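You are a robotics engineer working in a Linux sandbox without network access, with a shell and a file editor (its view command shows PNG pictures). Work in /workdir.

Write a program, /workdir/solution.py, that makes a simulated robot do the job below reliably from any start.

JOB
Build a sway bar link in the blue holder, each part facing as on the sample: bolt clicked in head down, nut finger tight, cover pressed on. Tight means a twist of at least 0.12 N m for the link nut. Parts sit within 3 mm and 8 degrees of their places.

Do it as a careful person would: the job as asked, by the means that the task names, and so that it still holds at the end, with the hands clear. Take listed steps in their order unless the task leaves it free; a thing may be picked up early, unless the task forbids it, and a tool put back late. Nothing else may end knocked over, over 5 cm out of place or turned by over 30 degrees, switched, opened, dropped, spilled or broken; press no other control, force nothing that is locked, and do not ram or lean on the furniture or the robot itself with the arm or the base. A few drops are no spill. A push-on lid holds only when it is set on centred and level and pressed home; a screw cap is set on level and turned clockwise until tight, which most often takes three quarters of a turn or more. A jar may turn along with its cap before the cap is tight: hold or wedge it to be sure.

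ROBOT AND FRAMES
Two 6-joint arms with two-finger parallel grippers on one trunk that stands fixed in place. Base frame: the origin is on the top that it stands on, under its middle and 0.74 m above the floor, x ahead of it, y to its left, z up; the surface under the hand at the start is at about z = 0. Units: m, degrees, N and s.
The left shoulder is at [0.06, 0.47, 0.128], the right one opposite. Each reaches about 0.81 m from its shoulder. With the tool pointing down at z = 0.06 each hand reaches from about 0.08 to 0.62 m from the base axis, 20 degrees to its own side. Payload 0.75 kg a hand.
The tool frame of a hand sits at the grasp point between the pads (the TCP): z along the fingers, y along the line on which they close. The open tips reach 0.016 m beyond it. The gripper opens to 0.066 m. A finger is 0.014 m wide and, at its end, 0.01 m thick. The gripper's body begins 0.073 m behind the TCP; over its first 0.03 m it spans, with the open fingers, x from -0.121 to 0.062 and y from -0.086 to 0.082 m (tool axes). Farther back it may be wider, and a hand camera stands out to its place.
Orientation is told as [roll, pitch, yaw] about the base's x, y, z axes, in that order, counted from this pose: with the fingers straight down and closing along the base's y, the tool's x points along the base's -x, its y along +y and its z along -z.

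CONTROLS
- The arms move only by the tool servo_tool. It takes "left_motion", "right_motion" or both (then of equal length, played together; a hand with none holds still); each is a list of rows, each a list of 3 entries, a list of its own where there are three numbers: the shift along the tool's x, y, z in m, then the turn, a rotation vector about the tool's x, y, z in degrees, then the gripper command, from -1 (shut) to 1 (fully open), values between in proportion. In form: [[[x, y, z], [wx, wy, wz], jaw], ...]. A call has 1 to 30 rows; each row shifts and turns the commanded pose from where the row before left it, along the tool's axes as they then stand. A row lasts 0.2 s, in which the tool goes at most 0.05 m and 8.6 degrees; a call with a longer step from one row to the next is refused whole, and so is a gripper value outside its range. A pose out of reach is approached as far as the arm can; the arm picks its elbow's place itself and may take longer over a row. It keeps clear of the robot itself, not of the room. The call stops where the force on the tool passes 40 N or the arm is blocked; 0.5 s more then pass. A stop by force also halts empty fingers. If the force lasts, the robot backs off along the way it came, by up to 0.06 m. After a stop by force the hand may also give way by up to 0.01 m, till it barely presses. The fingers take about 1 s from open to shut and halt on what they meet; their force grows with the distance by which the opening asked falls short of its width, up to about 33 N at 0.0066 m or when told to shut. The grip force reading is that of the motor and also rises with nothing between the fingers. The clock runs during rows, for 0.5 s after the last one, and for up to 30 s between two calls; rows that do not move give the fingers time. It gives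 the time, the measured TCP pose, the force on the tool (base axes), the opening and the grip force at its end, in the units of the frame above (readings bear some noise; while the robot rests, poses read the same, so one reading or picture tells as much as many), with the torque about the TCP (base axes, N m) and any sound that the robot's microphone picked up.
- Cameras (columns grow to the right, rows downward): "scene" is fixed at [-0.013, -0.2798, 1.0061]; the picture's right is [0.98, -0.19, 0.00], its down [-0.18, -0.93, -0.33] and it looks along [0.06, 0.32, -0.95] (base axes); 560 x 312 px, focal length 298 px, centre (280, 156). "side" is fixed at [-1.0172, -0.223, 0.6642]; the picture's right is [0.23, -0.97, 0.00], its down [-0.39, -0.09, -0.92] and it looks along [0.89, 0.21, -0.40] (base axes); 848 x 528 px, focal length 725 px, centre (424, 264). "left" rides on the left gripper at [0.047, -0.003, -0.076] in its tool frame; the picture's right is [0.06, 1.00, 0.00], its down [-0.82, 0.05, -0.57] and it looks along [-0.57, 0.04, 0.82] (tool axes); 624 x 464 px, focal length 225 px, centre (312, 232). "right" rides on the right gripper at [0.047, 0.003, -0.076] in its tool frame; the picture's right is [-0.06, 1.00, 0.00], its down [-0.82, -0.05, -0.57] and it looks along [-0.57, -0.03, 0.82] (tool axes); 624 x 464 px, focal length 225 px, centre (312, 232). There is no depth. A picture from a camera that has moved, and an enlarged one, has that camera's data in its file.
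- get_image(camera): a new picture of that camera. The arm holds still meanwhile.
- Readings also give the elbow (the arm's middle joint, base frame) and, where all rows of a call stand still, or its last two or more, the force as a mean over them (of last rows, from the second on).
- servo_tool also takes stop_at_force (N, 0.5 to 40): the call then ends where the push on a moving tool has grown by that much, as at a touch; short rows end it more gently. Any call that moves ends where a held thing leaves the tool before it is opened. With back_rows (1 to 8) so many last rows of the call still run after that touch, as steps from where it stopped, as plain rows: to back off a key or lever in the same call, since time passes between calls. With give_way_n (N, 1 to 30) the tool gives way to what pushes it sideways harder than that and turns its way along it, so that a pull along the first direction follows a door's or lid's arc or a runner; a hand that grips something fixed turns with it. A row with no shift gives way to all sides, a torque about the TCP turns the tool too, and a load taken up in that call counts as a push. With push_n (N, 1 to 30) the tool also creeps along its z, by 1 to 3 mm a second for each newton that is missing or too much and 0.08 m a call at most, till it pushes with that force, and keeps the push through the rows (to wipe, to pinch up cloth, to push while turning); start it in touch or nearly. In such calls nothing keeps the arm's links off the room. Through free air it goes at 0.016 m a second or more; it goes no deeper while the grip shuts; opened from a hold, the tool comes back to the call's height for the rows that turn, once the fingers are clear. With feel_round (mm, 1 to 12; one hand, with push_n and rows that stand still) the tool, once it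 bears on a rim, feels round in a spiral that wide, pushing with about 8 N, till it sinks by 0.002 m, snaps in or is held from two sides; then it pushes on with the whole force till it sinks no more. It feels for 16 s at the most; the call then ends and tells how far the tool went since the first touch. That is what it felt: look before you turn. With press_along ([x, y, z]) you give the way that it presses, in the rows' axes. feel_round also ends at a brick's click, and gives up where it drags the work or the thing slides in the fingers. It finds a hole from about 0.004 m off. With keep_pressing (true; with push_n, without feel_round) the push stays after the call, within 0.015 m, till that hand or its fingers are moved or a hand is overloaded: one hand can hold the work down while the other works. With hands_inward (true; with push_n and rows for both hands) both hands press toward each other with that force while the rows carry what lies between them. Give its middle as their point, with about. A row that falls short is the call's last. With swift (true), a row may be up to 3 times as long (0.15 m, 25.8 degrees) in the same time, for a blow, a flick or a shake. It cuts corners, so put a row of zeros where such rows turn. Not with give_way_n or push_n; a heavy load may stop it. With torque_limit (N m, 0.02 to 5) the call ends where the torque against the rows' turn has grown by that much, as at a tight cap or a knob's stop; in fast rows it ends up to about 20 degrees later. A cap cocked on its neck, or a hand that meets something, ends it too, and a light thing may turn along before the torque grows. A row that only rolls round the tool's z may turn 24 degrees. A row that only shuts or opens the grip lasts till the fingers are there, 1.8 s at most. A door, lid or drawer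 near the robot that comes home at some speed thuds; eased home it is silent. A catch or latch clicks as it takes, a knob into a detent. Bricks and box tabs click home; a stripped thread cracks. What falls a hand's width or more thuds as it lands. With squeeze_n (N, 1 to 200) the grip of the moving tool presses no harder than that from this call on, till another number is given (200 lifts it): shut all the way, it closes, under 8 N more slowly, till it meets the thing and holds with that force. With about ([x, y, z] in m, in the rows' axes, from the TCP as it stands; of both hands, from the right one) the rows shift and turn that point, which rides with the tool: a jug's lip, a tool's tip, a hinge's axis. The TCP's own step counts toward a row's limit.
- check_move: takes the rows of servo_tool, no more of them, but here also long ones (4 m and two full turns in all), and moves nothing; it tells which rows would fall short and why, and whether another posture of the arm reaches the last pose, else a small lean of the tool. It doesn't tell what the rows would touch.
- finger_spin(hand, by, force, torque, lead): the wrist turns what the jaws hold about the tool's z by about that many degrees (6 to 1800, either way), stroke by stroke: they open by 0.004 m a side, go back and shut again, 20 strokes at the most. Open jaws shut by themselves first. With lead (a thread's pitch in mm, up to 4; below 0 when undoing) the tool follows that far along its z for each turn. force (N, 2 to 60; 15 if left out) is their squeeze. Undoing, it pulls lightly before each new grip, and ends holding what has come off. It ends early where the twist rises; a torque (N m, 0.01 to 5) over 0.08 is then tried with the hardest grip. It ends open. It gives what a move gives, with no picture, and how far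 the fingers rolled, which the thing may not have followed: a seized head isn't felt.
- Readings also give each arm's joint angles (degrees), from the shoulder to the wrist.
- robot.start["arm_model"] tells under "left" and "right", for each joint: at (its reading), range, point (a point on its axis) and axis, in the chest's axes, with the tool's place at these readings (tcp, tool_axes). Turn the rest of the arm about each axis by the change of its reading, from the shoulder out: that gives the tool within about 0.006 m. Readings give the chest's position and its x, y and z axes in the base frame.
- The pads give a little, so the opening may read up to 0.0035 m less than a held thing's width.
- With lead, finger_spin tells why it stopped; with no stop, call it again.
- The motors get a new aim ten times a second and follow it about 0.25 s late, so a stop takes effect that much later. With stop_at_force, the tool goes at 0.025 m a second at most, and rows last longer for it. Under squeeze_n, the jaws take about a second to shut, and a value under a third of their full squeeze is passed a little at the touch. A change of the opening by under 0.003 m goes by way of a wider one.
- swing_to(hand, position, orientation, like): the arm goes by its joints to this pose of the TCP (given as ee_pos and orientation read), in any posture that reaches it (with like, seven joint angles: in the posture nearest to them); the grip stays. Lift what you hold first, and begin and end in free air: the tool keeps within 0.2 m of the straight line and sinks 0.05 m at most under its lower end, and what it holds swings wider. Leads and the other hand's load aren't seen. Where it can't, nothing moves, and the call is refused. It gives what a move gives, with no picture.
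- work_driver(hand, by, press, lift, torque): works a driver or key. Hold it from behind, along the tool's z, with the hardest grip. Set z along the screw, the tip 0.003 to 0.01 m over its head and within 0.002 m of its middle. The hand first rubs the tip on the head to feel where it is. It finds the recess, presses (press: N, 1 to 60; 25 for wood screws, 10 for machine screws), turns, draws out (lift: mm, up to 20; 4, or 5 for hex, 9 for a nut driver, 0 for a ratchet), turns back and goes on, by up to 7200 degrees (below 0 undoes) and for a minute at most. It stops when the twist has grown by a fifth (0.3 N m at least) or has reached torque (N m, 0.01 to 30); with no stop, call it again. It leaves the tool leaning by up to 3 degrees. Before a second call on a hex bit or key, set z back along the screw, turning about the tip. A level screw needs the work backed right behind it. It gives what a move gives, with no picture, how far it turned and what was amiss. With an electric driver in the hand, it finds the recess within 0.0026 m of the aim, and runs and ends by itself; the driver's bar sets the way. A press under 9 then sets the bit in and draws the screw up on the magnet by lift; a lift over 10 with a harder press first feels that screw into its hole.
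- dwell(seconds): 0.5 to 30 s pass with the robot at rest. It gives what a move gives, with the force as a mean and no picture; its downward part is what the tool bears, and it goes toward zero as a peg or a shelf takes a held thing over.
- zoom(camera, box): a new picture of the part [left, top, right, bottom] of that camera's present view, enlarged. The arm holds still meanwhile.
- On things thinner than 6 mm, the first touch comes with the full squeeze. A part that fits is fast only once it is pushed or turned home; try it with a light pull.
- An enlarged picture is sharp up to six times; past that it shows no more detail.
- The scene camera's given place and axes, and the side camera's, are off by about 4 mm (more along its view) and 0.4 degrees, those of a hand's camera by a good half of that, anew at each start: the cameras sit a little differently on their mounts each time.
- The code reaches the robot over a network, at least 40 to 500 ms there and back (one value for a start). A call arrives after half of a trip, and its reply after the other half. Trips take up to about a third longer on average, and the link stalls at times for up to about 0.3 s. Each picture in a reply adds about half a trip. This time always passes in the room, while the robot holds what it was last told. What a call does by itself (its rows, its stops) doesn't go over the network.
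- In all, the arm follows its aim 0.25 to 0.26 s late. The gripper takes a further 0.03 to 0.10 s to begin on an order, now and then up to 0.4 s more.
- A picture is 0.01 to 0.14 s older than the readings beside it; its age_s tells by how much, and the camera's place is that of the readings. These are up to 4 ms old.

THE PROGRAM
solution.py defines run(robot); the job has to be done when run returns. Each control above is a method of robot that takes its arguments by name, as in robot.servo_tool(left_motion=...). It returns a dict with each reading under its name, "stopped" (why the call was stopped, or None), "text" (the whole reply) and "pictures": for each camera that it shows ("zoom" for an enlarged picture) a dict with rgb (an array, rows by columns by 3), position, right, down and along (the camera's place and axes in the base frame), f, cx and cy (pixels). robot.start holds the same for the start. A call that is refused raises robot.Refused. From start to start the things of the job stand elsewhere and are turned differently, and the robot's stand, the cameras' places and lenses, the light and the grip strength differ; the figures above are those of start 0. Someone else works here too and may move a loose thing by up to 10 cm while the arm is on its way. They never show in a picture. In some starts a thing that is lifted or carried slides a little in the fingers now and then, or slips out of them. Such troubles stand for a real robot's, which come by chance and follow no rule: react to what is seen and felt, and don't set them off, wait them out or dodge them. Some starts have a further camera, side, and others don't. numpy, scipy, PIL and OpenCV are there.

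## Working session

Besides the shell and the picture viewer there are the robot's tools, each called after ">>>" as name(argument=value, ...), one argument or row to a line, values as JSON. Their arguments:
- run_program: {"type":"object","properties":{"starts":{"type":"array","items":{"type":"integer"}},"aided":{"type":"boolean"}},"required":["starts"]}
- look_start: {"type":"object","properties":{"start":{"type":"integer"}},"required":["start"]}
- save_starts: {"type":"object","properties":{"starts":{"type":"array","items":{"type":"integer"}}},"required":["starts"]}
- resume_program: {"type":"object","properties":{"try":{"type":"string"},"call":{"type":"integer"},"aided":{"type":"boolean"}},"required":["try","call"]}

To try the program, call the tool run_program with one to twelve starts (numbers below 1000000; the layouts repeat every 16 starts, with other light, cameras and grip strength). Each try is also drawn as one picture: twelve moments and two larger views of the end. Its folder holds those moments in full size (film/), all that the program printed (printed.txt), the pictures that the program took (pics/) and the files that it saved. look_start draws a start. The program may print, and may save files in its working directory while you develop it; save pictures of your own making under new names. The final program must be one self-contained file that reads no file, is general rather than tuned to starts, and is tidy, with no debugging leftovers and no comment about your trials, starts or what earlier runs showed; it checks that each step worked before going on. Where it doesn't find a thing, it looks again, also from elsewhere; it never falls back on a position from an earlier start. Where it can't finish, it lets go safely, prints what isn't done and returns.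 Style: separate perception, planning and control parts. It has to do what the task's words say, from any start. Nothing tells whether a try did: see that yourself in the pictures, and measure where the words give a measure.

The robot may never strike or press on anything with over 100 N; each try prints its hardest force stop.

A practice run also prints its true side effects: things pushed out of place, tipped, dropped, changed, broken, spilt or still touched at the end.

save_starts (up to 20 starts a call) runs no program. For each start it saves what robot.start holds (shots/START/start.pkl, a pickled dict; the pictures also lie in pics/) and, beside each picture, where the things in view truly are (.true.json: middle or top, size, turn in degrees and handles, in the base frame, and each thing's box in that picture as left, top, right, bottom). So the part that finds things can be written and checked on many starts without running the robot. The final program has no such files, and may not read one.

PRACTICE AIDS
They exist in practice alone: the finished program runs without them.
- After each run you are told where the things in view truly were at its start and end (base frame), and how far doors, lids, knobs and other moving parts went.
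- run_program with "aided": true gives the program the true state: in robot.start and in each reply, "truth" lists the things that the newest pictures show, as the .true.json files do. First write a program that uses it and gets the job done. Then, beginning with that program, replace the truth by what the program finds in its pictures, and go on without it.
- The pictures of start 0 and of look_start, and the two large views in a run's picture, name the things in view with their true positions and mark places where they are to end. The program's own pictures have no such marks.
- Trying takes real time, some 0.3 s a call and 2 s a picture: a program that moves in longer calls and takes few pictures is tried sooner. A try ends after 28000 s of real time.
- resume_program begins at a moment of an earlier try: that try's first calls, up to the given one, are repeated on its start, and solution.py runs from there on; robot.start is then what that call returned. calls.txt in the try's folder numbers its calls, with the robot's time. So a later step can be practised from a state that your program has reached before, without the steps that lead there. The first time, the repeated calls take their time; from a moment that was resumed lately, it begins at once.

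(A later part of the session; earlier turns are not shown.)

```bash
cd /workdir; cat src/g_detect.py src/h_space.py
```

```text
# ======================================================================
# Perception: finding things in a view
# ======================================================================

TABLE_COLOUR = np.array([0.28, 0.47, 0.53], np.float32)
CELL = 2 * MM
PLAN = np.stack(np.meshgrid(np.arange(-0.25, 0.45, CELL), np.arange(-0.45, 0.45, CELL), indexing="ij"), -1)


def disc(radius):
    return cv2.getStructuringElement(cv2.MORPH_ELLIPSE, (2 * int(max(radius, 1)) + 1,) * 2)


def silhouette(view, shape, pose):
    mask = np.zeros(view.blind.shape, np.uint8)
    for solid in shape.solids:
        points = pose(solid.edges(pose.inv(view.pose.p), 10 * MM)[0])
        points = points[view.pose.inv(points)[:, 2] > 0.03]
        if len(points) > 2:
            cv2.fillConvexPoly(mask, cv2.convexHull(np.clip(view.pixels(points), -2e4, 2e4).astype(np.int32)), 1)
    return mask > 0


def colour_masks(view):
    """Which pixels have the colours of the table and of the things on it, once the table's is made the usual one."""
    smooth = cv2.GaussianBlur(view.rgb.astype(np.float32), (0, 0), 0.7)
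    red, green, blue = cv2.split(smooth)
    teal = (green > 1.15 * red + 3) & (blue > 1.1 * red + 3) & (blue < 1.33 * green) & ~view.blind
    table = np.median(smooth[teal], axis=0) if teal.sum() > 500 else 255 * TABLE_COLOUR
    hue, strength, value = cv2.split(cv2.cvtColor(smooth * (TABLE_COLOUR / table), cv2.COLOR_RGB2HSV))
    masks = {"table": (np.abs(hue - 193) < 11) & (strength > 0.3) & (value > 0.2),
             "blue": (hue > 205) & (hue < 238) & (strength > 0.26) & (value > 0.3),
             "wood": (hue > 26) & (hue < 46) & (strength > 0.27) & (strength < 0.6),
             "red": ((hue < 15) | (hue > 340)) & (strength > 0.45) & (value > 0.12),
             "yellow": (hue > 42) & (hue < 60) & (strength > 0.6) & (value > 0.45),
             "gold": (hue < 85) & ((hue > 45) & (strength > 0.33) | (hue > 35) & (strength > 0.56)),
             "black": (value < 0.35) & ((strength < 0.33) | (value < 0.2)),
             "steel": (strength < 0.22) & (value > 0.3),
             "pale": (strength < 0.3) & (value > 0.6)}
    return {name: mask & ~view.blind for name, mask in masks.items()}


def colour_match(view, mask, shape, pose):
    """How well a mask fills a shape's outline and leaves the border around it empty, 1 at best."""
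    inside = silhouette(view, shape, pose)
    border = (cv2.dilate(inside.astype(np.uint8), disc(4 * MM / view.pixel_size(pose.p))) > 0) & ~inside & ~view.blind
    inside &= ~view.blind
    return float(mask[inside].mean() - 0.7 * mask[border].mean()) if inside.any() and border.any() else 0.0


def from_above(view, mask, z):
    """A mask of the picture as it falls on the plan of the table, for things at a height."""
    points = np.dstack([PLAN, np.full(PLAN.shape[:2], z)])
    uv = (view.pixels(points) - 0.5).astype(np.float32)
    return cv2.remap(mask.astype(np.float32), uv[..., 0], uv[..., 1], cv2.INTER_LINEAR)


def best_slabs(own, table, shape, count):
    """Poses at which a rectangular plate best covers its own colour with the table around it."""
    half = shape.high[:2] / CELL
    span = np.arange(-int(norm(half)) - 8, int(norm(half)) + 9)
    cells = np.stack(np.meshgrid(span, span, indexing="ij"), -1)
    best, best_yaw = np.full(own.shape, -9.0), np.zeros(own.shape)
    for yaw in np.arange(0, 180, 5) * DEG:
        beyond = (np.abs(cells @ rot_z(yaw)[:2, :2]) - half).max(-1)
        inside, ring = beyond < 0, (beyond > 1) & (beyond < 7)
        kernel = (inside / inside.sum() - 0.7 * ring / ring.sum()).astype(np.float32)
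        score = cv2.filter2D(own - table, -1, kernel, borderType=cv2.BORDER_CONSTANT)
        best_yaw[score > best], best = yaw, np.maximum(best, score)
    found = []
    for _ in range(count):
        cell = np.unravel_index(best.argmax(), best.shape)
        if best[cell] > 0.75:
            found.append(Pose(rot_z(best_yaw[cell]), np.r_[PLAN[cell], 0]))
        best[np.linalg.norm(PLAN - PLAN[cell], axis=-1) < 2 * min(shape.high[:2])] = -9
    return found


def fit_flat(view, shape, pose, reach=8 * MM):
    """Fit a shape that stands level at a known height."""
    loose = view.source in SIDES
    return locate(view, shape, pose, spread((0.02, 0.02, 0.01 if loose else 0.002), (2 if loose else 0.3) * DEG, 5 * DEG),
                  reach, keep=2)


def find_holder(view, masks):
    slabs = best_slabs(from_above(view, masks["blue"], 0.008), from_above(view, masks["table"], 0), HOLDER, 3)
    return max((fit_flat(view, HOLDER, pose) for pose in slabs), key=lambda fit: fit.score, default=None)


def find_boards(view, masks):
    """Fits of the parts boards by name; what stands on the pegs tells which is which, and which way round."""
    def pegs_match(pose):
        return sum(colour_match(view, masks[kind.colour], kind.shape, pose * place) for kind, place in SHARED_PEGS)

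    def own_score(name, pose):
        shape, place = (BOLT_CUP, Pose()) if name == "bolt board" else (NUT.shape, PEGGED[name][-1][1])
        return fit_edges(view, shape, pose * place, spread(0.7 * MM, 0.5 * DEG), (1.5, 1.2)).score

    found = {}
    for slab in best_slabs(from_above(view, masks["wood"], 0.009), from_above(view, masks["table"], 0), BOARD, 2):
        slab = fit_flat(view, BOARD, slab).pose
        pose = max((slab, slab * Pose(rot_z(np.pi))), key=pegs_match)
        site = pose * PEGGED["nut board"][-1][1]
        if view.shows(site.p) and pegs_match(pose) > 0.6:
            nut = colour_match(view, masks["steel"], NUT.shape, site)
            name = "nut board" if own_score("nut board", pose) + nut > own_score("bolt board", pose) + 0.25 else "bolt board"
            find_boards.votes.append(np.array([pegs_match(pose), pegs_match(pose * Pose(rot_z(np.pi))), nut, own_score("nut board", pose), own_score("bolt board", pose)]))
            fit = fit_edges(view, FIXTURES[name], pose, spread(2 * MM, 0.5 * DEG), (2, 1.2))
            if fit.score > 0.3:
                found[name] = fit
    return found


find_boards.votes = []


def find_sample(view, masks, boards):
    """The sample's foot: a wooden square under a column with red bushings and a yellow cover."""
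    def share(mask, z, radius):
        kernel = disc(radius / CELL).astype(np.float32)
        return cv2.filter2D(from_above(view, mask, z), -1, kernel / kernel.sum())
    wood = masks["wood"].copy()
    for board in boards:
        wood &= ~silhouette(view, BOARD, board)
    foot = share(wood | masks["red"] | masks["gold"], 0.02, 0.038) - share(masks["table"], 0.02, 0.038)
    stack = sum(share(masks[colour], z, 0.008) for colour, z in (("red", 0.05), ("red", 0.15), ("yellow", 0.18)))
    score = foot + 0.4 * stack + 0.3 * share(masks["table"], 0, 0.08)
    cell = np.unravel_index(score.argmax(), score.shape)
    find_sample.score = (score[cell], foot[cell], stack[cell])
    return np.r_[PLAN[cell], 0] if foot[cell] > 0.45 and stack[cell] > 0.8 else None


def find_table(view, masks):
    """Cells of the plan that the view shows to be the table's top."""
    return cv2.morphologyEx((from_above(view, masks["table"], 0) > 0.5).astype(np.uint8), cv2.MORPH_OPEN, disc(3)) > 0


def find_clutter(view, masks, table):
    """Boxes around pale things on the table that have no part in the job, such as the sign."""
    pale = ((from_above(view, masks["pale"], 0.02) > 0.5) & table).astype(np.uint8)
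    pale = cv2.morphologyEx(cv2.morphologyEx(pale, cv2.MORPH_CLOSE, disc(4)), cv2.MORPH_OPEN, disc(5))
    boxes = []
    for outline in cv2.findContours(pale, cv2.RETR_EXTERNAL, cv2.CHAIN_APPROX_SIMPLE)[0]:
        middle, size, turn = cv2.minAreaRect(outline[:, 0, ::-1].astype(np.float32))
        middle = PLAN[0, 0] + np.array(middle) * CELL
        if norm(middle) > 0.08 and max(size) * CELL > 0.05:
            boxes.append((Pose(rot_z(turn * DEG), np.r_[middle, 0.024]), np.r_[np.array(size) * CELL / 2 + 3 * MM, 0.024]))
    return boxes


def blobs(view, mask, kind):
    """(pixel, way across the table) of patches of a mask that are about as large as a part."""
    ground = view.at_height(view.size / 2, 0) if view.ray(view.size / 2)[2] < -0.3 else view.pose(0.3 * UP)
    scale = view.pixel_size(ground)
    mask = cv2.morphologyEx(mask.astype(np.uint8), cv2.MORPH_CLOSE, disc(1.5 * MM / scale))
    if kind is SPACER:
        mask &= 1 - cv2.dilate(cv2.morphologyEx(mask, cv2.MORPH_OPEN, disc(0.018 / scale)), disc(2 * MM / scale))
    mask = cv2.morphologyEx(mask, cv2.MORPH_OPEN, disc((3 if kind is SPACER else 0.7) * MM / scale))
    found = []
    for outline in cv2.findContours(mask, cv2.RETR_EXTERNAL, cv2.CHAIN_APPROX_SIMPLE)[0]:
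        middle, size, turn = cv2.minAreaRect(outline)
        point = view.at_height(middle, 0.015)
        extent = np.array(size) * view.pixel_size(point)
        if view.ray(middle)[2] < -0.2 and 0.45 * kind.width < extent.min() and extent.max() < 1.6 * kind.shape.size:
            along = heading(turn * DEG + (size[1] > size[0]) * np.pi / 2)[:2]
            found.append((np.array(middle) + 0.5, unit(view.at_height(middle + 3 * along, 0.015) - point)))
    return found


def resting_poses(view, kind, pixel, floor, way=None):
    """The ways that a part seen at a pixel may lie; floor gives the height of what is under a point."""
    poses = []
    for tilt, height in kind.rests:
        point = view.at_height(pixel, height * MM)
        point = view.at_height(pixel, height * MM + floor(point))
        if tilt % 180 == 0:
            ways = [heading(0)]
        elif way is not None and kind.half > 2 * kind.radius:
            ways = [way] if kind.two_ended else [way, -way]
        else:
            ways = [heading(a * DEG) for a in range(0, 180 if kind.two_ended else 360, 45)]
        poses += [pose_along(np.cos(tilt * DEG) * UP + np.sin(tilt * DEG) * w, point) for w in ways]
    return [pose * Pose(rot_z(a * DEG)) for pose in poses for a in ((0, 20, 40) if kind is NUT else (0,))]


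def best_fit(view, kind, poses, hiders=(), height=4 * MM, tilt=12 * DEG):
    """The best fit of a part from several first guesses."""
    def refine(pose, anchor, scatters):
        prior = spread((0.01, 0.01, height), tilt, 20 * DEG, anchor.axis)
        return fit_edges(view, kind.shape, pose, prior, scatters, hiders, anchor)
    rough = max(3.0, 1.5 * MM / view.pixel_size(poses[0].p))
    first = sorted(((refine(pose, pose, (rough, 0.6 * rough, 2)), pose) for pose in poses), key=lambda x: -x[0].score)
    fits = [refine(fit.pose, anchor, (0.6 * rough, 0.4 * rough + 1, 2, 1.5, 1.2)) for fit, anchor in first[:5]]
    best_fit.all = fits
    return max(fits, key=lambda fit: fit.score)


# ======================================================================
# Planning: free space, and routes through it
# ======================================================================

class Block:
    """A box, or with two half sizes (radius, half length) a cylinder, that is kept clear of by a berth."""

    def __init__(self, pose, half, berth=0.0, name=""):
        self.pose, self.half, self.berth, self.name = pose, np.array(half, float), berth, name
        self.reach = norm(self.half) + berth

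    def distance(self, points):
        q = np.abs((points - self.pose.p) @ self.pose.R)
        if len(self.half) == 2:
            q = np.stack([np.hypot(q[..., 0], q[..., 1]), q[..., 2]], -1)
        q = q - self.half
        return np.linalg.norm(np.maximum(q, 0), axis=-1) + np.minimum(q.max(-1), 0) - self.berth


class Cloud:
    """Balls (x, y, z, radius) that are kept clear of like a block."""

    def __init__(self, balls, berth, name):
        self.balls, self.berth, self.name = balls, berth, name
        self.pose = Pose(None, balls[:, :3].mean(0))
        self.reach = (np.linalg.norm(balls[:, :3] - self.pose.p, axis=1) + balls[:, 3]).max() + berth

    def distance(self, points):
        return (cdist(points, self.balls[:, :3]) - self.balls[:, 3]).min(1) - self.berth


def column(at, radius, low, high, berth=0.0, name=""):
    return Block(Pose(None, (at[0], at[1], (low + high) / 2)), (radius, (high - low) / 2), berth, name)


ROBOT_BLOCKS = [Block(Pose(rot_y(-20 * DEG), (-0.103, 0, 0.377)), (0.017, 0.3), 4 * MM, "pole"),
                column((0, 0), 0.05, 0, 0.05, 2 * MM, "pole foot"), column((0, 0), 0.042, 0, 0.085, 2 * MM, "pole mount"),
                column((0, 0), 0.03, 0, 0.112, 2 * MM, "pole socket")]
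for shoulder in SHOULDER.values():
    ROBOT_BLOCKS += [column(shoulder, 0.062, 0, 0.16, 4 * MM, "turret"),
                     column(shoulder, 0.105, 0, 0.02, 0, "arm foot"),
                     Block(Pose(None, (shoulder[0] - 0.13, shoulder[1], 0.035)), (0.07, 0.05, 0.035), 4 * MM, "arm box")]
OUTSKIRTS = [Block(Pose(None, (x, y, 0.13)), (0.1, 0.25, 0.14), name="outskirts")
             for x, y in ((0.56, -0.2), (0.56, 0.2), (0.51, -0.67), (-0.36, -0.2), (-0.36, 0.2))]
TABLE = Block(Pose(None, (0, 0, -0.5)), (2, 2, 0.5), name="table")


def finger_balls():
    """Balls (x, y, z, radius) that fill a shut gripper's finger on the +y side."""
    balls = []
    for h in (1, 3, 6, 10, 15, 21, 28, 36, 46, 58, 72):
        inner, outer = 0.07 * h, min(2.2 + 0.42 * h, 31)
        r = (outer - inner) / 2
        low, high = max(-3.2 - 0.4 * h, -29) + r, min(8 + 0.3 * h, 29) - r
        balls += [(x, inner + r, 16.7 - h, r) for x in np.linspace(low, high, 3)]
    return np.array(balls) * MM


FINGER_BALLS = finger_balls()
BODY_BALLS = np.array([(x, y, -86, 17) for x in (-8, 8) for y in range(-70, 71, 20)]
                      + [(51, 0, -82, 13), (34, 0, -90, 12), (-96, 0, -102, 26), (-78, 0, -115, 26), (-45, 0, -122, 22)]
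                      + [(0, 0, z, 30) for z in (-125, -160, -200)]) * MM


def gripper_balls(width):
    finger = FINGER_BALLS + [0, width / 2, 0, 0]
    return np.vstack([finger, finger * [1, -1, 1, 1], BODY_BALLS])


def part_balls(kind, pose):
    """Balls that fill a part."""
    if kind is BOLT:
        balls = [(0, 0, z, 5) for z in range(-72, 80, 8)] + [(*heading(k)[:2] * 6, -78.8, 3.2) for k in np.arange(6) * 60 * DEG]
    else:
        radius, half = kind.radius / MM, kind.half / MM
        r = min(0.6 * radius, half)
        balls = [(*heading(a)[:2] * (radius - r), z, r) for a in np.arange(8) * 45 * DEG
                 for z in np.unique(np.linspace(r - half, half - r, int(half / r) + 1))]
    return placed(np.array(balls) * MM, pose)


def placed(balls, pose):
    return np.c_[pose(balls[:, :3]), balls[:, 3]]


def arm_balls(side, q, wrist):
    elbow, share = elbow_at(side, q), np.linspace(0, 1, 8)[:, None]
    links = np.vstack([wrist + share * (elbow - wrist), elbow + 0.6 * share[1::2] * (SHOULDER[side] - elbow)])
    return np.c_[links, np.full(len(links), 0.036)]


class Space:
    """The room that one arm has, with the balls that its hand and what it holds fill."""

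    def __init__(self, side, blocks, balls):
        self.side, self.blocks, self.balls = side, blocks, balls

    def gaps(self, tools, joints=None):
        """For each tool pose the least distance to a block."""
        balls = np.array([placed(self.balls, tool) for tool in tools])
        if joints is not None:
            arms = [arm_balls(self.side, q, tool.p - HAND_LENGTH * tool.axis) for q, tool in zip(joints, tools)]
            balls = np.concatenate([balls, arms], 1)
        centres, radii = balls[..., :3], balls[..., 3]
        least = np.full(len(tools), 0.05)
        for block in self.blocks:
            near = np.linalg.norm(centres - block.pose.p, axis=-1) < block.reach + radii + 0.05
            if near.any():
                np.minimum.at(least, near.nonzero()[0], block.distance(centres[near]) - radii[near])
        return least

    def gap(self, tools):
        """The least distance along some tool poses; below zero where the arm cannot take one of them."""
        joints = [self.reach(tool) for tool in tools]
        return -1.0 if any(q is None for q in joints) else float(self.gaps(tools, joints).min())

    def reach(self, tool):
        q = joints_for(self.side, tool)
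        usable = q is not None and (q > SAFE_LOW).all() and (q < SAFE_HIGH).all()
        return q if usable else None

    def passable(self, a, b, wanted):
        steps = int(stride(a, b) / (8 * MM)) + 2
        joints = np.linspace(a, b, steps)
        return all((self.gaps([tool_at(self.side, q) for q in part], part) >= wanted(part)).all()
                   for part in (joints[::5], joints))

    def route(self, start, goal, berth=20 * MM):
        """Joint waypoints from start to goal that keep the berth, but for as near as the two ends lie."""
        ends = np.array([start, goal])
        end_gaps = self.gaps([tool_at(self.side, q) for q in ends], ends)

        def wanted(joints):
            away = np.array([stride(joints, end) for end in ends])
            return np.minimum(berth, (end_gaps[:, None] - 1.5 * MM + 0.1 * away).min(0))

        def free(a, b):
            return self.passable(a, b, wanted)

        if free(start, goal):
            return [start, goal]
        path = self.grow_trees(start, goal, free)
        return path and shortened(path, free)

    def grow_trees(self, start, goal, free):
        chance = np.random.default_rng(0)
        trees = [[[start]], [[goal]]]
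        for turn in range(500):
            mine, other = trees[turn % 2], trees[1 - turn % 2]
            aim = self.sample(chance, start, goal, min(1.0, 0.3 + turn / 80))
            if aim is None:
                continue
            branch = min(mine, key=lambda path: stride(path[-1], aim))
            share = min(1.0, chance.choice([0.04, 0.1, 0.3]) / max(stride(branch[-1], aim), 1e-9))
            aim = branch[-1] + share * (aim - branch[-1])
            if free(branch[-1], aim):
                mine.append(branch + [aim])
                for far in sorted(other, key=lambda path: stride(path[-1], aim))[:2]:
                    if free(aim, far[-1]):
                        path = mine[-1] + far[::-1]
                        return path[::-1] if turn % 2 else path
        return None

    def sample(self, chance, start, goal, width):
        """A posture with the tool over the work area, somewhere about the way from start to goal."""
        tool = tool_at(self.side, start + chance.uniform(-0.1, 1.1) * (goal - start))
        point = np.clip(tool.p + width * chance.normal(size=3) * [0.12, 0.12, 0.05] + 0.05 * UP,
                        (-0.15, -0.45, 0.06), (0.36, 0.45, 0.33))
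        upright = turn_onto(tool.axis, unit(tool.axis - chance.uniform(0, 2) * UP)) @ tool.R
        return self.reach(Pose(rot_z(width * chance.normal() * 60 * DEG) @ upright, point))


SAFE_LOW = np.maximum(JOINT_LOW + 7 * DEG, np.array([-180, -180, 24, -100, 15, -180]) * DEG)
SAFE_HIGH = JOINT_HIGH - np.array([7, 5, 5, 75, 5, 7]) * DEG
LEVERS = np.array([0.45, 0.45, 0.35, 0.2, 0.2, 0.12])


def stride(a, b):
    """About how far (m) the hand's parts move between two postures."""
    return np.linalg.norm((a - b) * LEVERS, axis=-1)


def shortened(path, free):
    for _ in range(2):
        dense = [path[0]] + [a + share * (b - a) for a, b in zip(path, path[1:]) for share in (0.33, 0.67, 1)]
        path, k = [dense[0]], 0
        while k < len(dense) - 1:
            k = next((j for j in range(len(dense) - 1, k + 1, -1) if free(dense[k], dense[j])), k + 1)
            path.append(dense[k])
        path.reverse()
    return path
```

```bash
cd /workdir; cat src/i_scene.py src/j_plan.py
```

```text
# ======================================================================
# Perception: what is known of the things on the table
# ======================================================================

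BOLT_SEAT = 0.023
BOLT_TOP = BOLT_SEAT + 2 * BOLT.half


class Part:
    def __init__(self, kind, pose, doubt, peg=None):
        self.kind, self.pose, self.doubt, self.peg = kind, pose, doubt, peg
        self.examined = False

    def blocks(self):
        if self.kind is BOLT:
            return [Block(self.pose, (5 * MM, BOLT.half), self.doubt, "bolt"),
                    Block(self.pose * Pose(None, (0, 0, 3.2 * MM - BOLT.half)), (9.3 * MM, 3.2 * MM), self.doubt, "head")]
        return [Block(self.pose, (self.kind.radius, self.kind.half), self.doubt, self.kind.name)]


class Scene:
    """The fixtures, the parts that wait, the parts that are mounted, and whatever else is in the way."""

    def __init__(self, calibration):
        self.calibration = calibration
        self.fixtures, self.emptied = set(), set()
        self.sample, self.clutter = None, []
        self.table = np.zeros(PLAN.shape[:2], bool)
        self.parts, self.stack = [], []

    def fixture(self, name):
        return self.calibration.landmark(name)

    def waiting(self, kind):
        return [part for part in self.parts if part.kind is kind]

    def lacks(self, kind):
        return len(self.waiting(kind)) + sum(part.kind is kind for part in self.stack) < kind.count

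    def floor(self, point):
        """The height of the table or plate under a point."""
        for name in self.fixtures:
            if (np.abs(self.fixture(name).inv(point)[:2]) < FIXTURES[name].high[:2]).all():
                return 8 * MM if name == "holder" else 9 * MM
        return 0.0

    def on_table(self, point, margin=0.0):
        cell = np.round((point[:2] - PLAN[0, 0]) / CELL).astype(int)
        low, high = cell - int(margin / CELL), cell + int(margin / CELL) + 1
        return (low >= 0).all() and (high <= self.table.shape).all() and self.table[low[0]:high[0], low[1]:high[1]].all()

    def fixed_blocks(self):
        blocks = ROBOT_BLOCKS + OUTSKIRTS + [Block(pose, half, 2 * MM, "clutter") for pose, half in self.clutter]
        if self.sample is not None:
            blocks += [column(self.sample, 0.058, 0, 0.022, 0, "sample"), column(self.sample, 0.018, 0, 0.19, 6 * MM, "sample")]
        for name in self.fixtures:
            pose, half = self.fixture(name), FIXTURES[name].high[:2]
            blocks.append(Block(pose, np.r_[half, self.floor(pose.p)], 0, name))
            blocks += [column(pose(np.array([x, y, 0]) * MM), r * MM, 0, top * MM, 0, "peg") for x, y, r, top in STUDS[name]]
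        return blocks

    def blocks(self, but=()):
        return [TABLE] + self.fixed_blocks() + [b for part in self.parts + self.stack if part not in but for b in part.blocks()]

    def masks(self, view):
        """The view's colours, with the robot's own fixed parts blanked out."""
        view.blind |= silhouette(view, POLE, Pose())
        for shoulder in SHOULDER.values():
            view.blind |= silhouette(view, ARM_FOOT, Pose(None, flat(shoulder)))
        return colour_masks(view)

    def note_fixtures(self, view):
        masks = self.masks(view)
        fits = find_boards(view, masks) if not self.fixtures >= {"bolt board", "nut board"} else {}
        if "holder" not in self.fixtures:
            fits["holder"] = find_holder(view, masks)
        for name, fit in fits.items():
            if fit and fit.score > 0.33 and name not in self.fixtures:
                self.calibration.place_landmark(name, fit.pose)
                if self.calibration.learn(view, fit, name):
                    self.fixtures.add(name)

    def note_surroundings(self, view):
        masks = self.masks(view)
        seen = cv2.findNonZero((self.table | find_table(view, masks)).astype(np.uint8))
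        if seen is not None:
            self.table = cv2.fillConvexPoly(np.zeros(self.table.shape, np.uint8), cv2.convexHull(seen), 1) > 0
        sample = find_sample(view, masks, [self.fixture(name) for name in self.fixtures - {"holder"}])
        if sample is not None:
            self.sample = sample
        for pose, half in find_clutter(view, masks, self.table):
            known = [box for box in self.clutter if norm(box[0].p - pose.p) < 0.03]
            if self.floor(pose.p) == 0 and all(norm(half) > 0.9 * norm(box[1]) for box in known):
                self.clutter = [box for box in self.clutter if not any(box is k for k in known)] + [(pose, half)]

    def expect_pegged_parts(self):
        self.parts = [part for part in self.parts if part.peg is None]
        for name in self.fixtures:
            self.parts += [Part(kind, self.fixture(name) * place, 1.5 * MM, (name, k))
                           for k, (kind, place) in enumerate(PEGGED[name]) if (name, k) not in self.emptied]

    def forget(self, part):
        self.parts.remove(part)
        self.emptied.add(part.peg)

    def note_parts(self, view, kinds=KINDS):
        """Bring the list of waiting parts up to date with a view."""
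        masks = self.masks(view)
        background = masks["table"] | masks["wood"] | masks["blue"]
        taken = np.zeros_like(view.blind) if self.sample is None else silhouette(view, SAMPLE, Pose(None, self.sample))
        for part in self.stack:
            taken |= silhouette(view, part.kind.shape, part.pose)
        taken = cv2.dilate(taken.astype(np.uint8), disc(3)) > 0
        for kind in kinds:
            plain = kind in (BUSHING, COVER, SPACER)
            for part in self.waiting(kind) if plain else []:
                outline = silhouette(view, kind.shape, part.pose)
                if outline.any() and view.shows(part.pose.p, 8) and background[outline].mean() > 0.8:
                    self.forget(part)
            if plain or self.lacks(kind):
                self.note_kind(view, masks[kind.colour] & ~taken, kind)

    def note_kind(self, view, mask, kind):
        solid, found = [block for block in self.fixed_blocks() if block.name not in FIXTURES], []
        for pixel, way in blobs(view, mask, kind):
            point = view.at_height(pixel, 0.02)
            misses = [(norm(view.pixels(part.pose.p) - pixel) * view.pixel_size(part.pose.p), part) for part in self.parts]
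            if not self.on_table(point) or any(miss < (5 if part.kind is kind else 10) * MM for miss, part in misses):
                continue
            poses = resting_poses(view, kind, pixel, self.floor, way)
            if max(colour_match(view, mask, kind.shape, pose) for pose in poses[:2]) < 0.25:
                continue
            fit = best_fit(view, kind, poses, height=2 * MM)
            match = colour_match(view, mask, kind.shape, fit.pose)
            self.seen.append((kind.name, fit.pose.p, round(fit.score, 2), round(match, 2)))
            if fit.score > 0.33 and match > 0.4 and min(block.distance(fit.pose.p) for block in solid) > 0:
                found.append((fit.score + match, fit.pose))
        for _, pose in sorted(found, key=lambda x: -x[0])[:kind.count]:
            twin = [part for part in self.waiting(kind) if norm(part.pose.p - pose.p) < 0.8 * kind.width]
            if not any(norm(part.pose.p - pose.p) < 4 * MM for part in twin):
                for part in twin:
                    self.forget(part)
                self.parts.append(Part(kind, pose, 3 * MM))

    seen = []


# ======================================================================
# Planning: where the hands go
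# ======================================================================

PARKED = {side: Pose(grip_axes(0), (0.27, SHOULDER[side][1], 0.28)) for side in SIDES}
YAWS = np.arange(-180, 180, 10) * DEG
HOVER = 45 * MM
PAD_X = 2 * MM
FLOORS = {"table", *FIXTURES}
HOLDS = {WASHER: (0, 6), BUSHING: (0, 7), SPACER: (-8, 8), BOLT: (70, 8), NUT: (0, 2.5), COVER: (0, 4)}


class Stuck(Exception):
    """A step of the job cannot be done as things stand."""


def other(side):
    return SIDES[side == "left"]


def waist_toward(side, point):
    way = point - SHOULDER[side]
    return float(np.arctan2(way[1], way[0]))


class Grasp:
    """How a hand takes a part: the fingertips reach by bite past a point that lies so far up the part's axis."""

    def __init__(self, side, part, up, R, lean, clearance, hold=None):
        self.side, self.part, self.up, self.R, self.lean, self.clearance = side, part, up, R, lean, clearance
        self.along, self.bite = (x * MM for x in hold or HOLDS[part.kind])
        self.gap, self.cost = 0.0, 0.0

    @property
    def pinch(self):
        return np.array([PAD_X, 0, TIP_Z - self.bite])

    @property
    def tool(self):
        return Pose(self.R, self.part.pose.p + self.along * self.up - self.R @ self.pinch)

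    @property
    def opening(self):
        return self.part.kind.width + 2 * self.clearance

    def backed(self, distance):
        return self.tool.moved(-distance * self.R[:, 2])

    def clear_floor(self, floor):
        tips = self.tool([(x, y * self.opening / 2, TIP_Z) for x in (-3.5 * MM, 8 * MM) for y in (-1, 1)])
        self.bite -= max(0.0, floor + 1.8 * MM - tips[:, 2].min()) / max(-self.R[2, 2], 0.3)

    def rate(self, space, q):
        """Set the least gap on the way in, and a cost that grows as room gets scarce and the wrist is wound up."""
        self.gap = space.gap([self.backed(d) for d in (0, 8 * MM, 20 * MM, HOVER)])
        if self.gap > 0:
            tall = Space(space.side, [b for b in space.blocks if b.name not in FLOORS], space.balls)
            room = min(tall.gap([self.backed(d) for d in (0, 12 * MM)]), 14 * MM) + 0.8 * self.clearance
            self.cost = (20 * MM - room) / (5 * MM) + (q[5] / 2.2) ** 2 + abs(self.lean) + 0.3 / max(q[4], 0.1)


class Planner:
    def __init__(self, scene, hands):
        self.scene, self.hands = scene, hands

    def balls(self, width, load=None):
        return np.vstack([gripper_balls(width)] + ([part_balls(load.kind, load.pose)] if load else []))

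    def space(self, side, width=None, load=None, but=(), alone=False):
        """The room of an arm whose fingers are so far apart and hold the load; alone, as if the other were parked."""
        far = self.hands[other(side)]
        q = joints_for(far.side, PARKED[far.side]) if alone else far.true_joints
        tool = tool_at(far.side, q)
        arm = [Cloud(placed(self.balls(far.width, far.load), tool), 5 * MM, "other hand"),
               Cloud(arm_balls(far.side, q, tool.p - HAND_LENGTH * tool.axis), 10 * MM, "other arm")]
        width = self.hands[side].width if width is None else width
        return Space(side, self.scene.blocks(but) + arm, self.balls(width, load))

    def route(self, hand, goal, berth=20 * MM, but=()):
        space = self.space(hand.side, hand.width, hand.load, but)
        target = space.reach(goal)
        path = None if target is None else space.route(hand.true_joints, target, berth)
        if path is None:
            raise Stuck(f"the {hand.side} arm finds no free way")
        return path

    def lookout(self, side, point, turn, pitch, distance, berth):
        """A pose from which the hand's camera sees a point, turned about so far from the arm's own way."""
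        space, poses = self.space(side, alone=True), []
        for change in np.array([0, 15, -15, 30, -30, 50, -50, 70, -70]) * DEG:
            R = grip_axes(waist_toward(side, point) + turn + change, pitch)
            for back, more in ((0.03, 0), (0.0, 0), (0.06, 0), (0.03, 0.04), (0.03, -0.03), (0.1, 0), (0.0, 0.08)):
                poses.append(Pose(R, point - back * unit(flat(point - SHOULDER[side])) - R[:, 2] * (distance + more)))
        return next((pose for pose in poses if space.gap([pose]) > berth), None)

    def grasps(self, side, part, up, leans=(0,), hold=None):
        """Free ways to grasp a part, best first. up is the end of its axis that the tool comes from, but for the lean."""
        kind = part.kind
        level = pose_along(up, part.pose.p).R if kind is not NUT else turn_onto(part.pose.axis, up) @ part.pose.R
        turns = np.arange(-180, 180, 60) * DEG + 30 * DEG if kind is NUT else YAWS
        found = []
        for clearance in (7 * MM, 4 * MM):
            space = self.space(side, kind.width + 2 * clearance, but=[part], alone=True)
            space.blocks = [b for b in space.blocks if norm(b.pose.p - part.pose.p) < b.reach + 0.5]
            for lean in leans:
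                for turn in turns:
                    grasp = Grasp(side, part, up, level @ grip_axes(turn, lean), lean, clearance, hold)
                    grasp.clear_floor(self.scene.floor(part.pose.p))
                    q = space.reach(grasp.tool)
                    if q is not None and grasp.bite > 1.4 * MM:
                        grasp.rate(space, q)
                        found += [grasp] * (grasp.gap > 0)
        return sorted(found, key=lambda grasp: grasp.cost)
```

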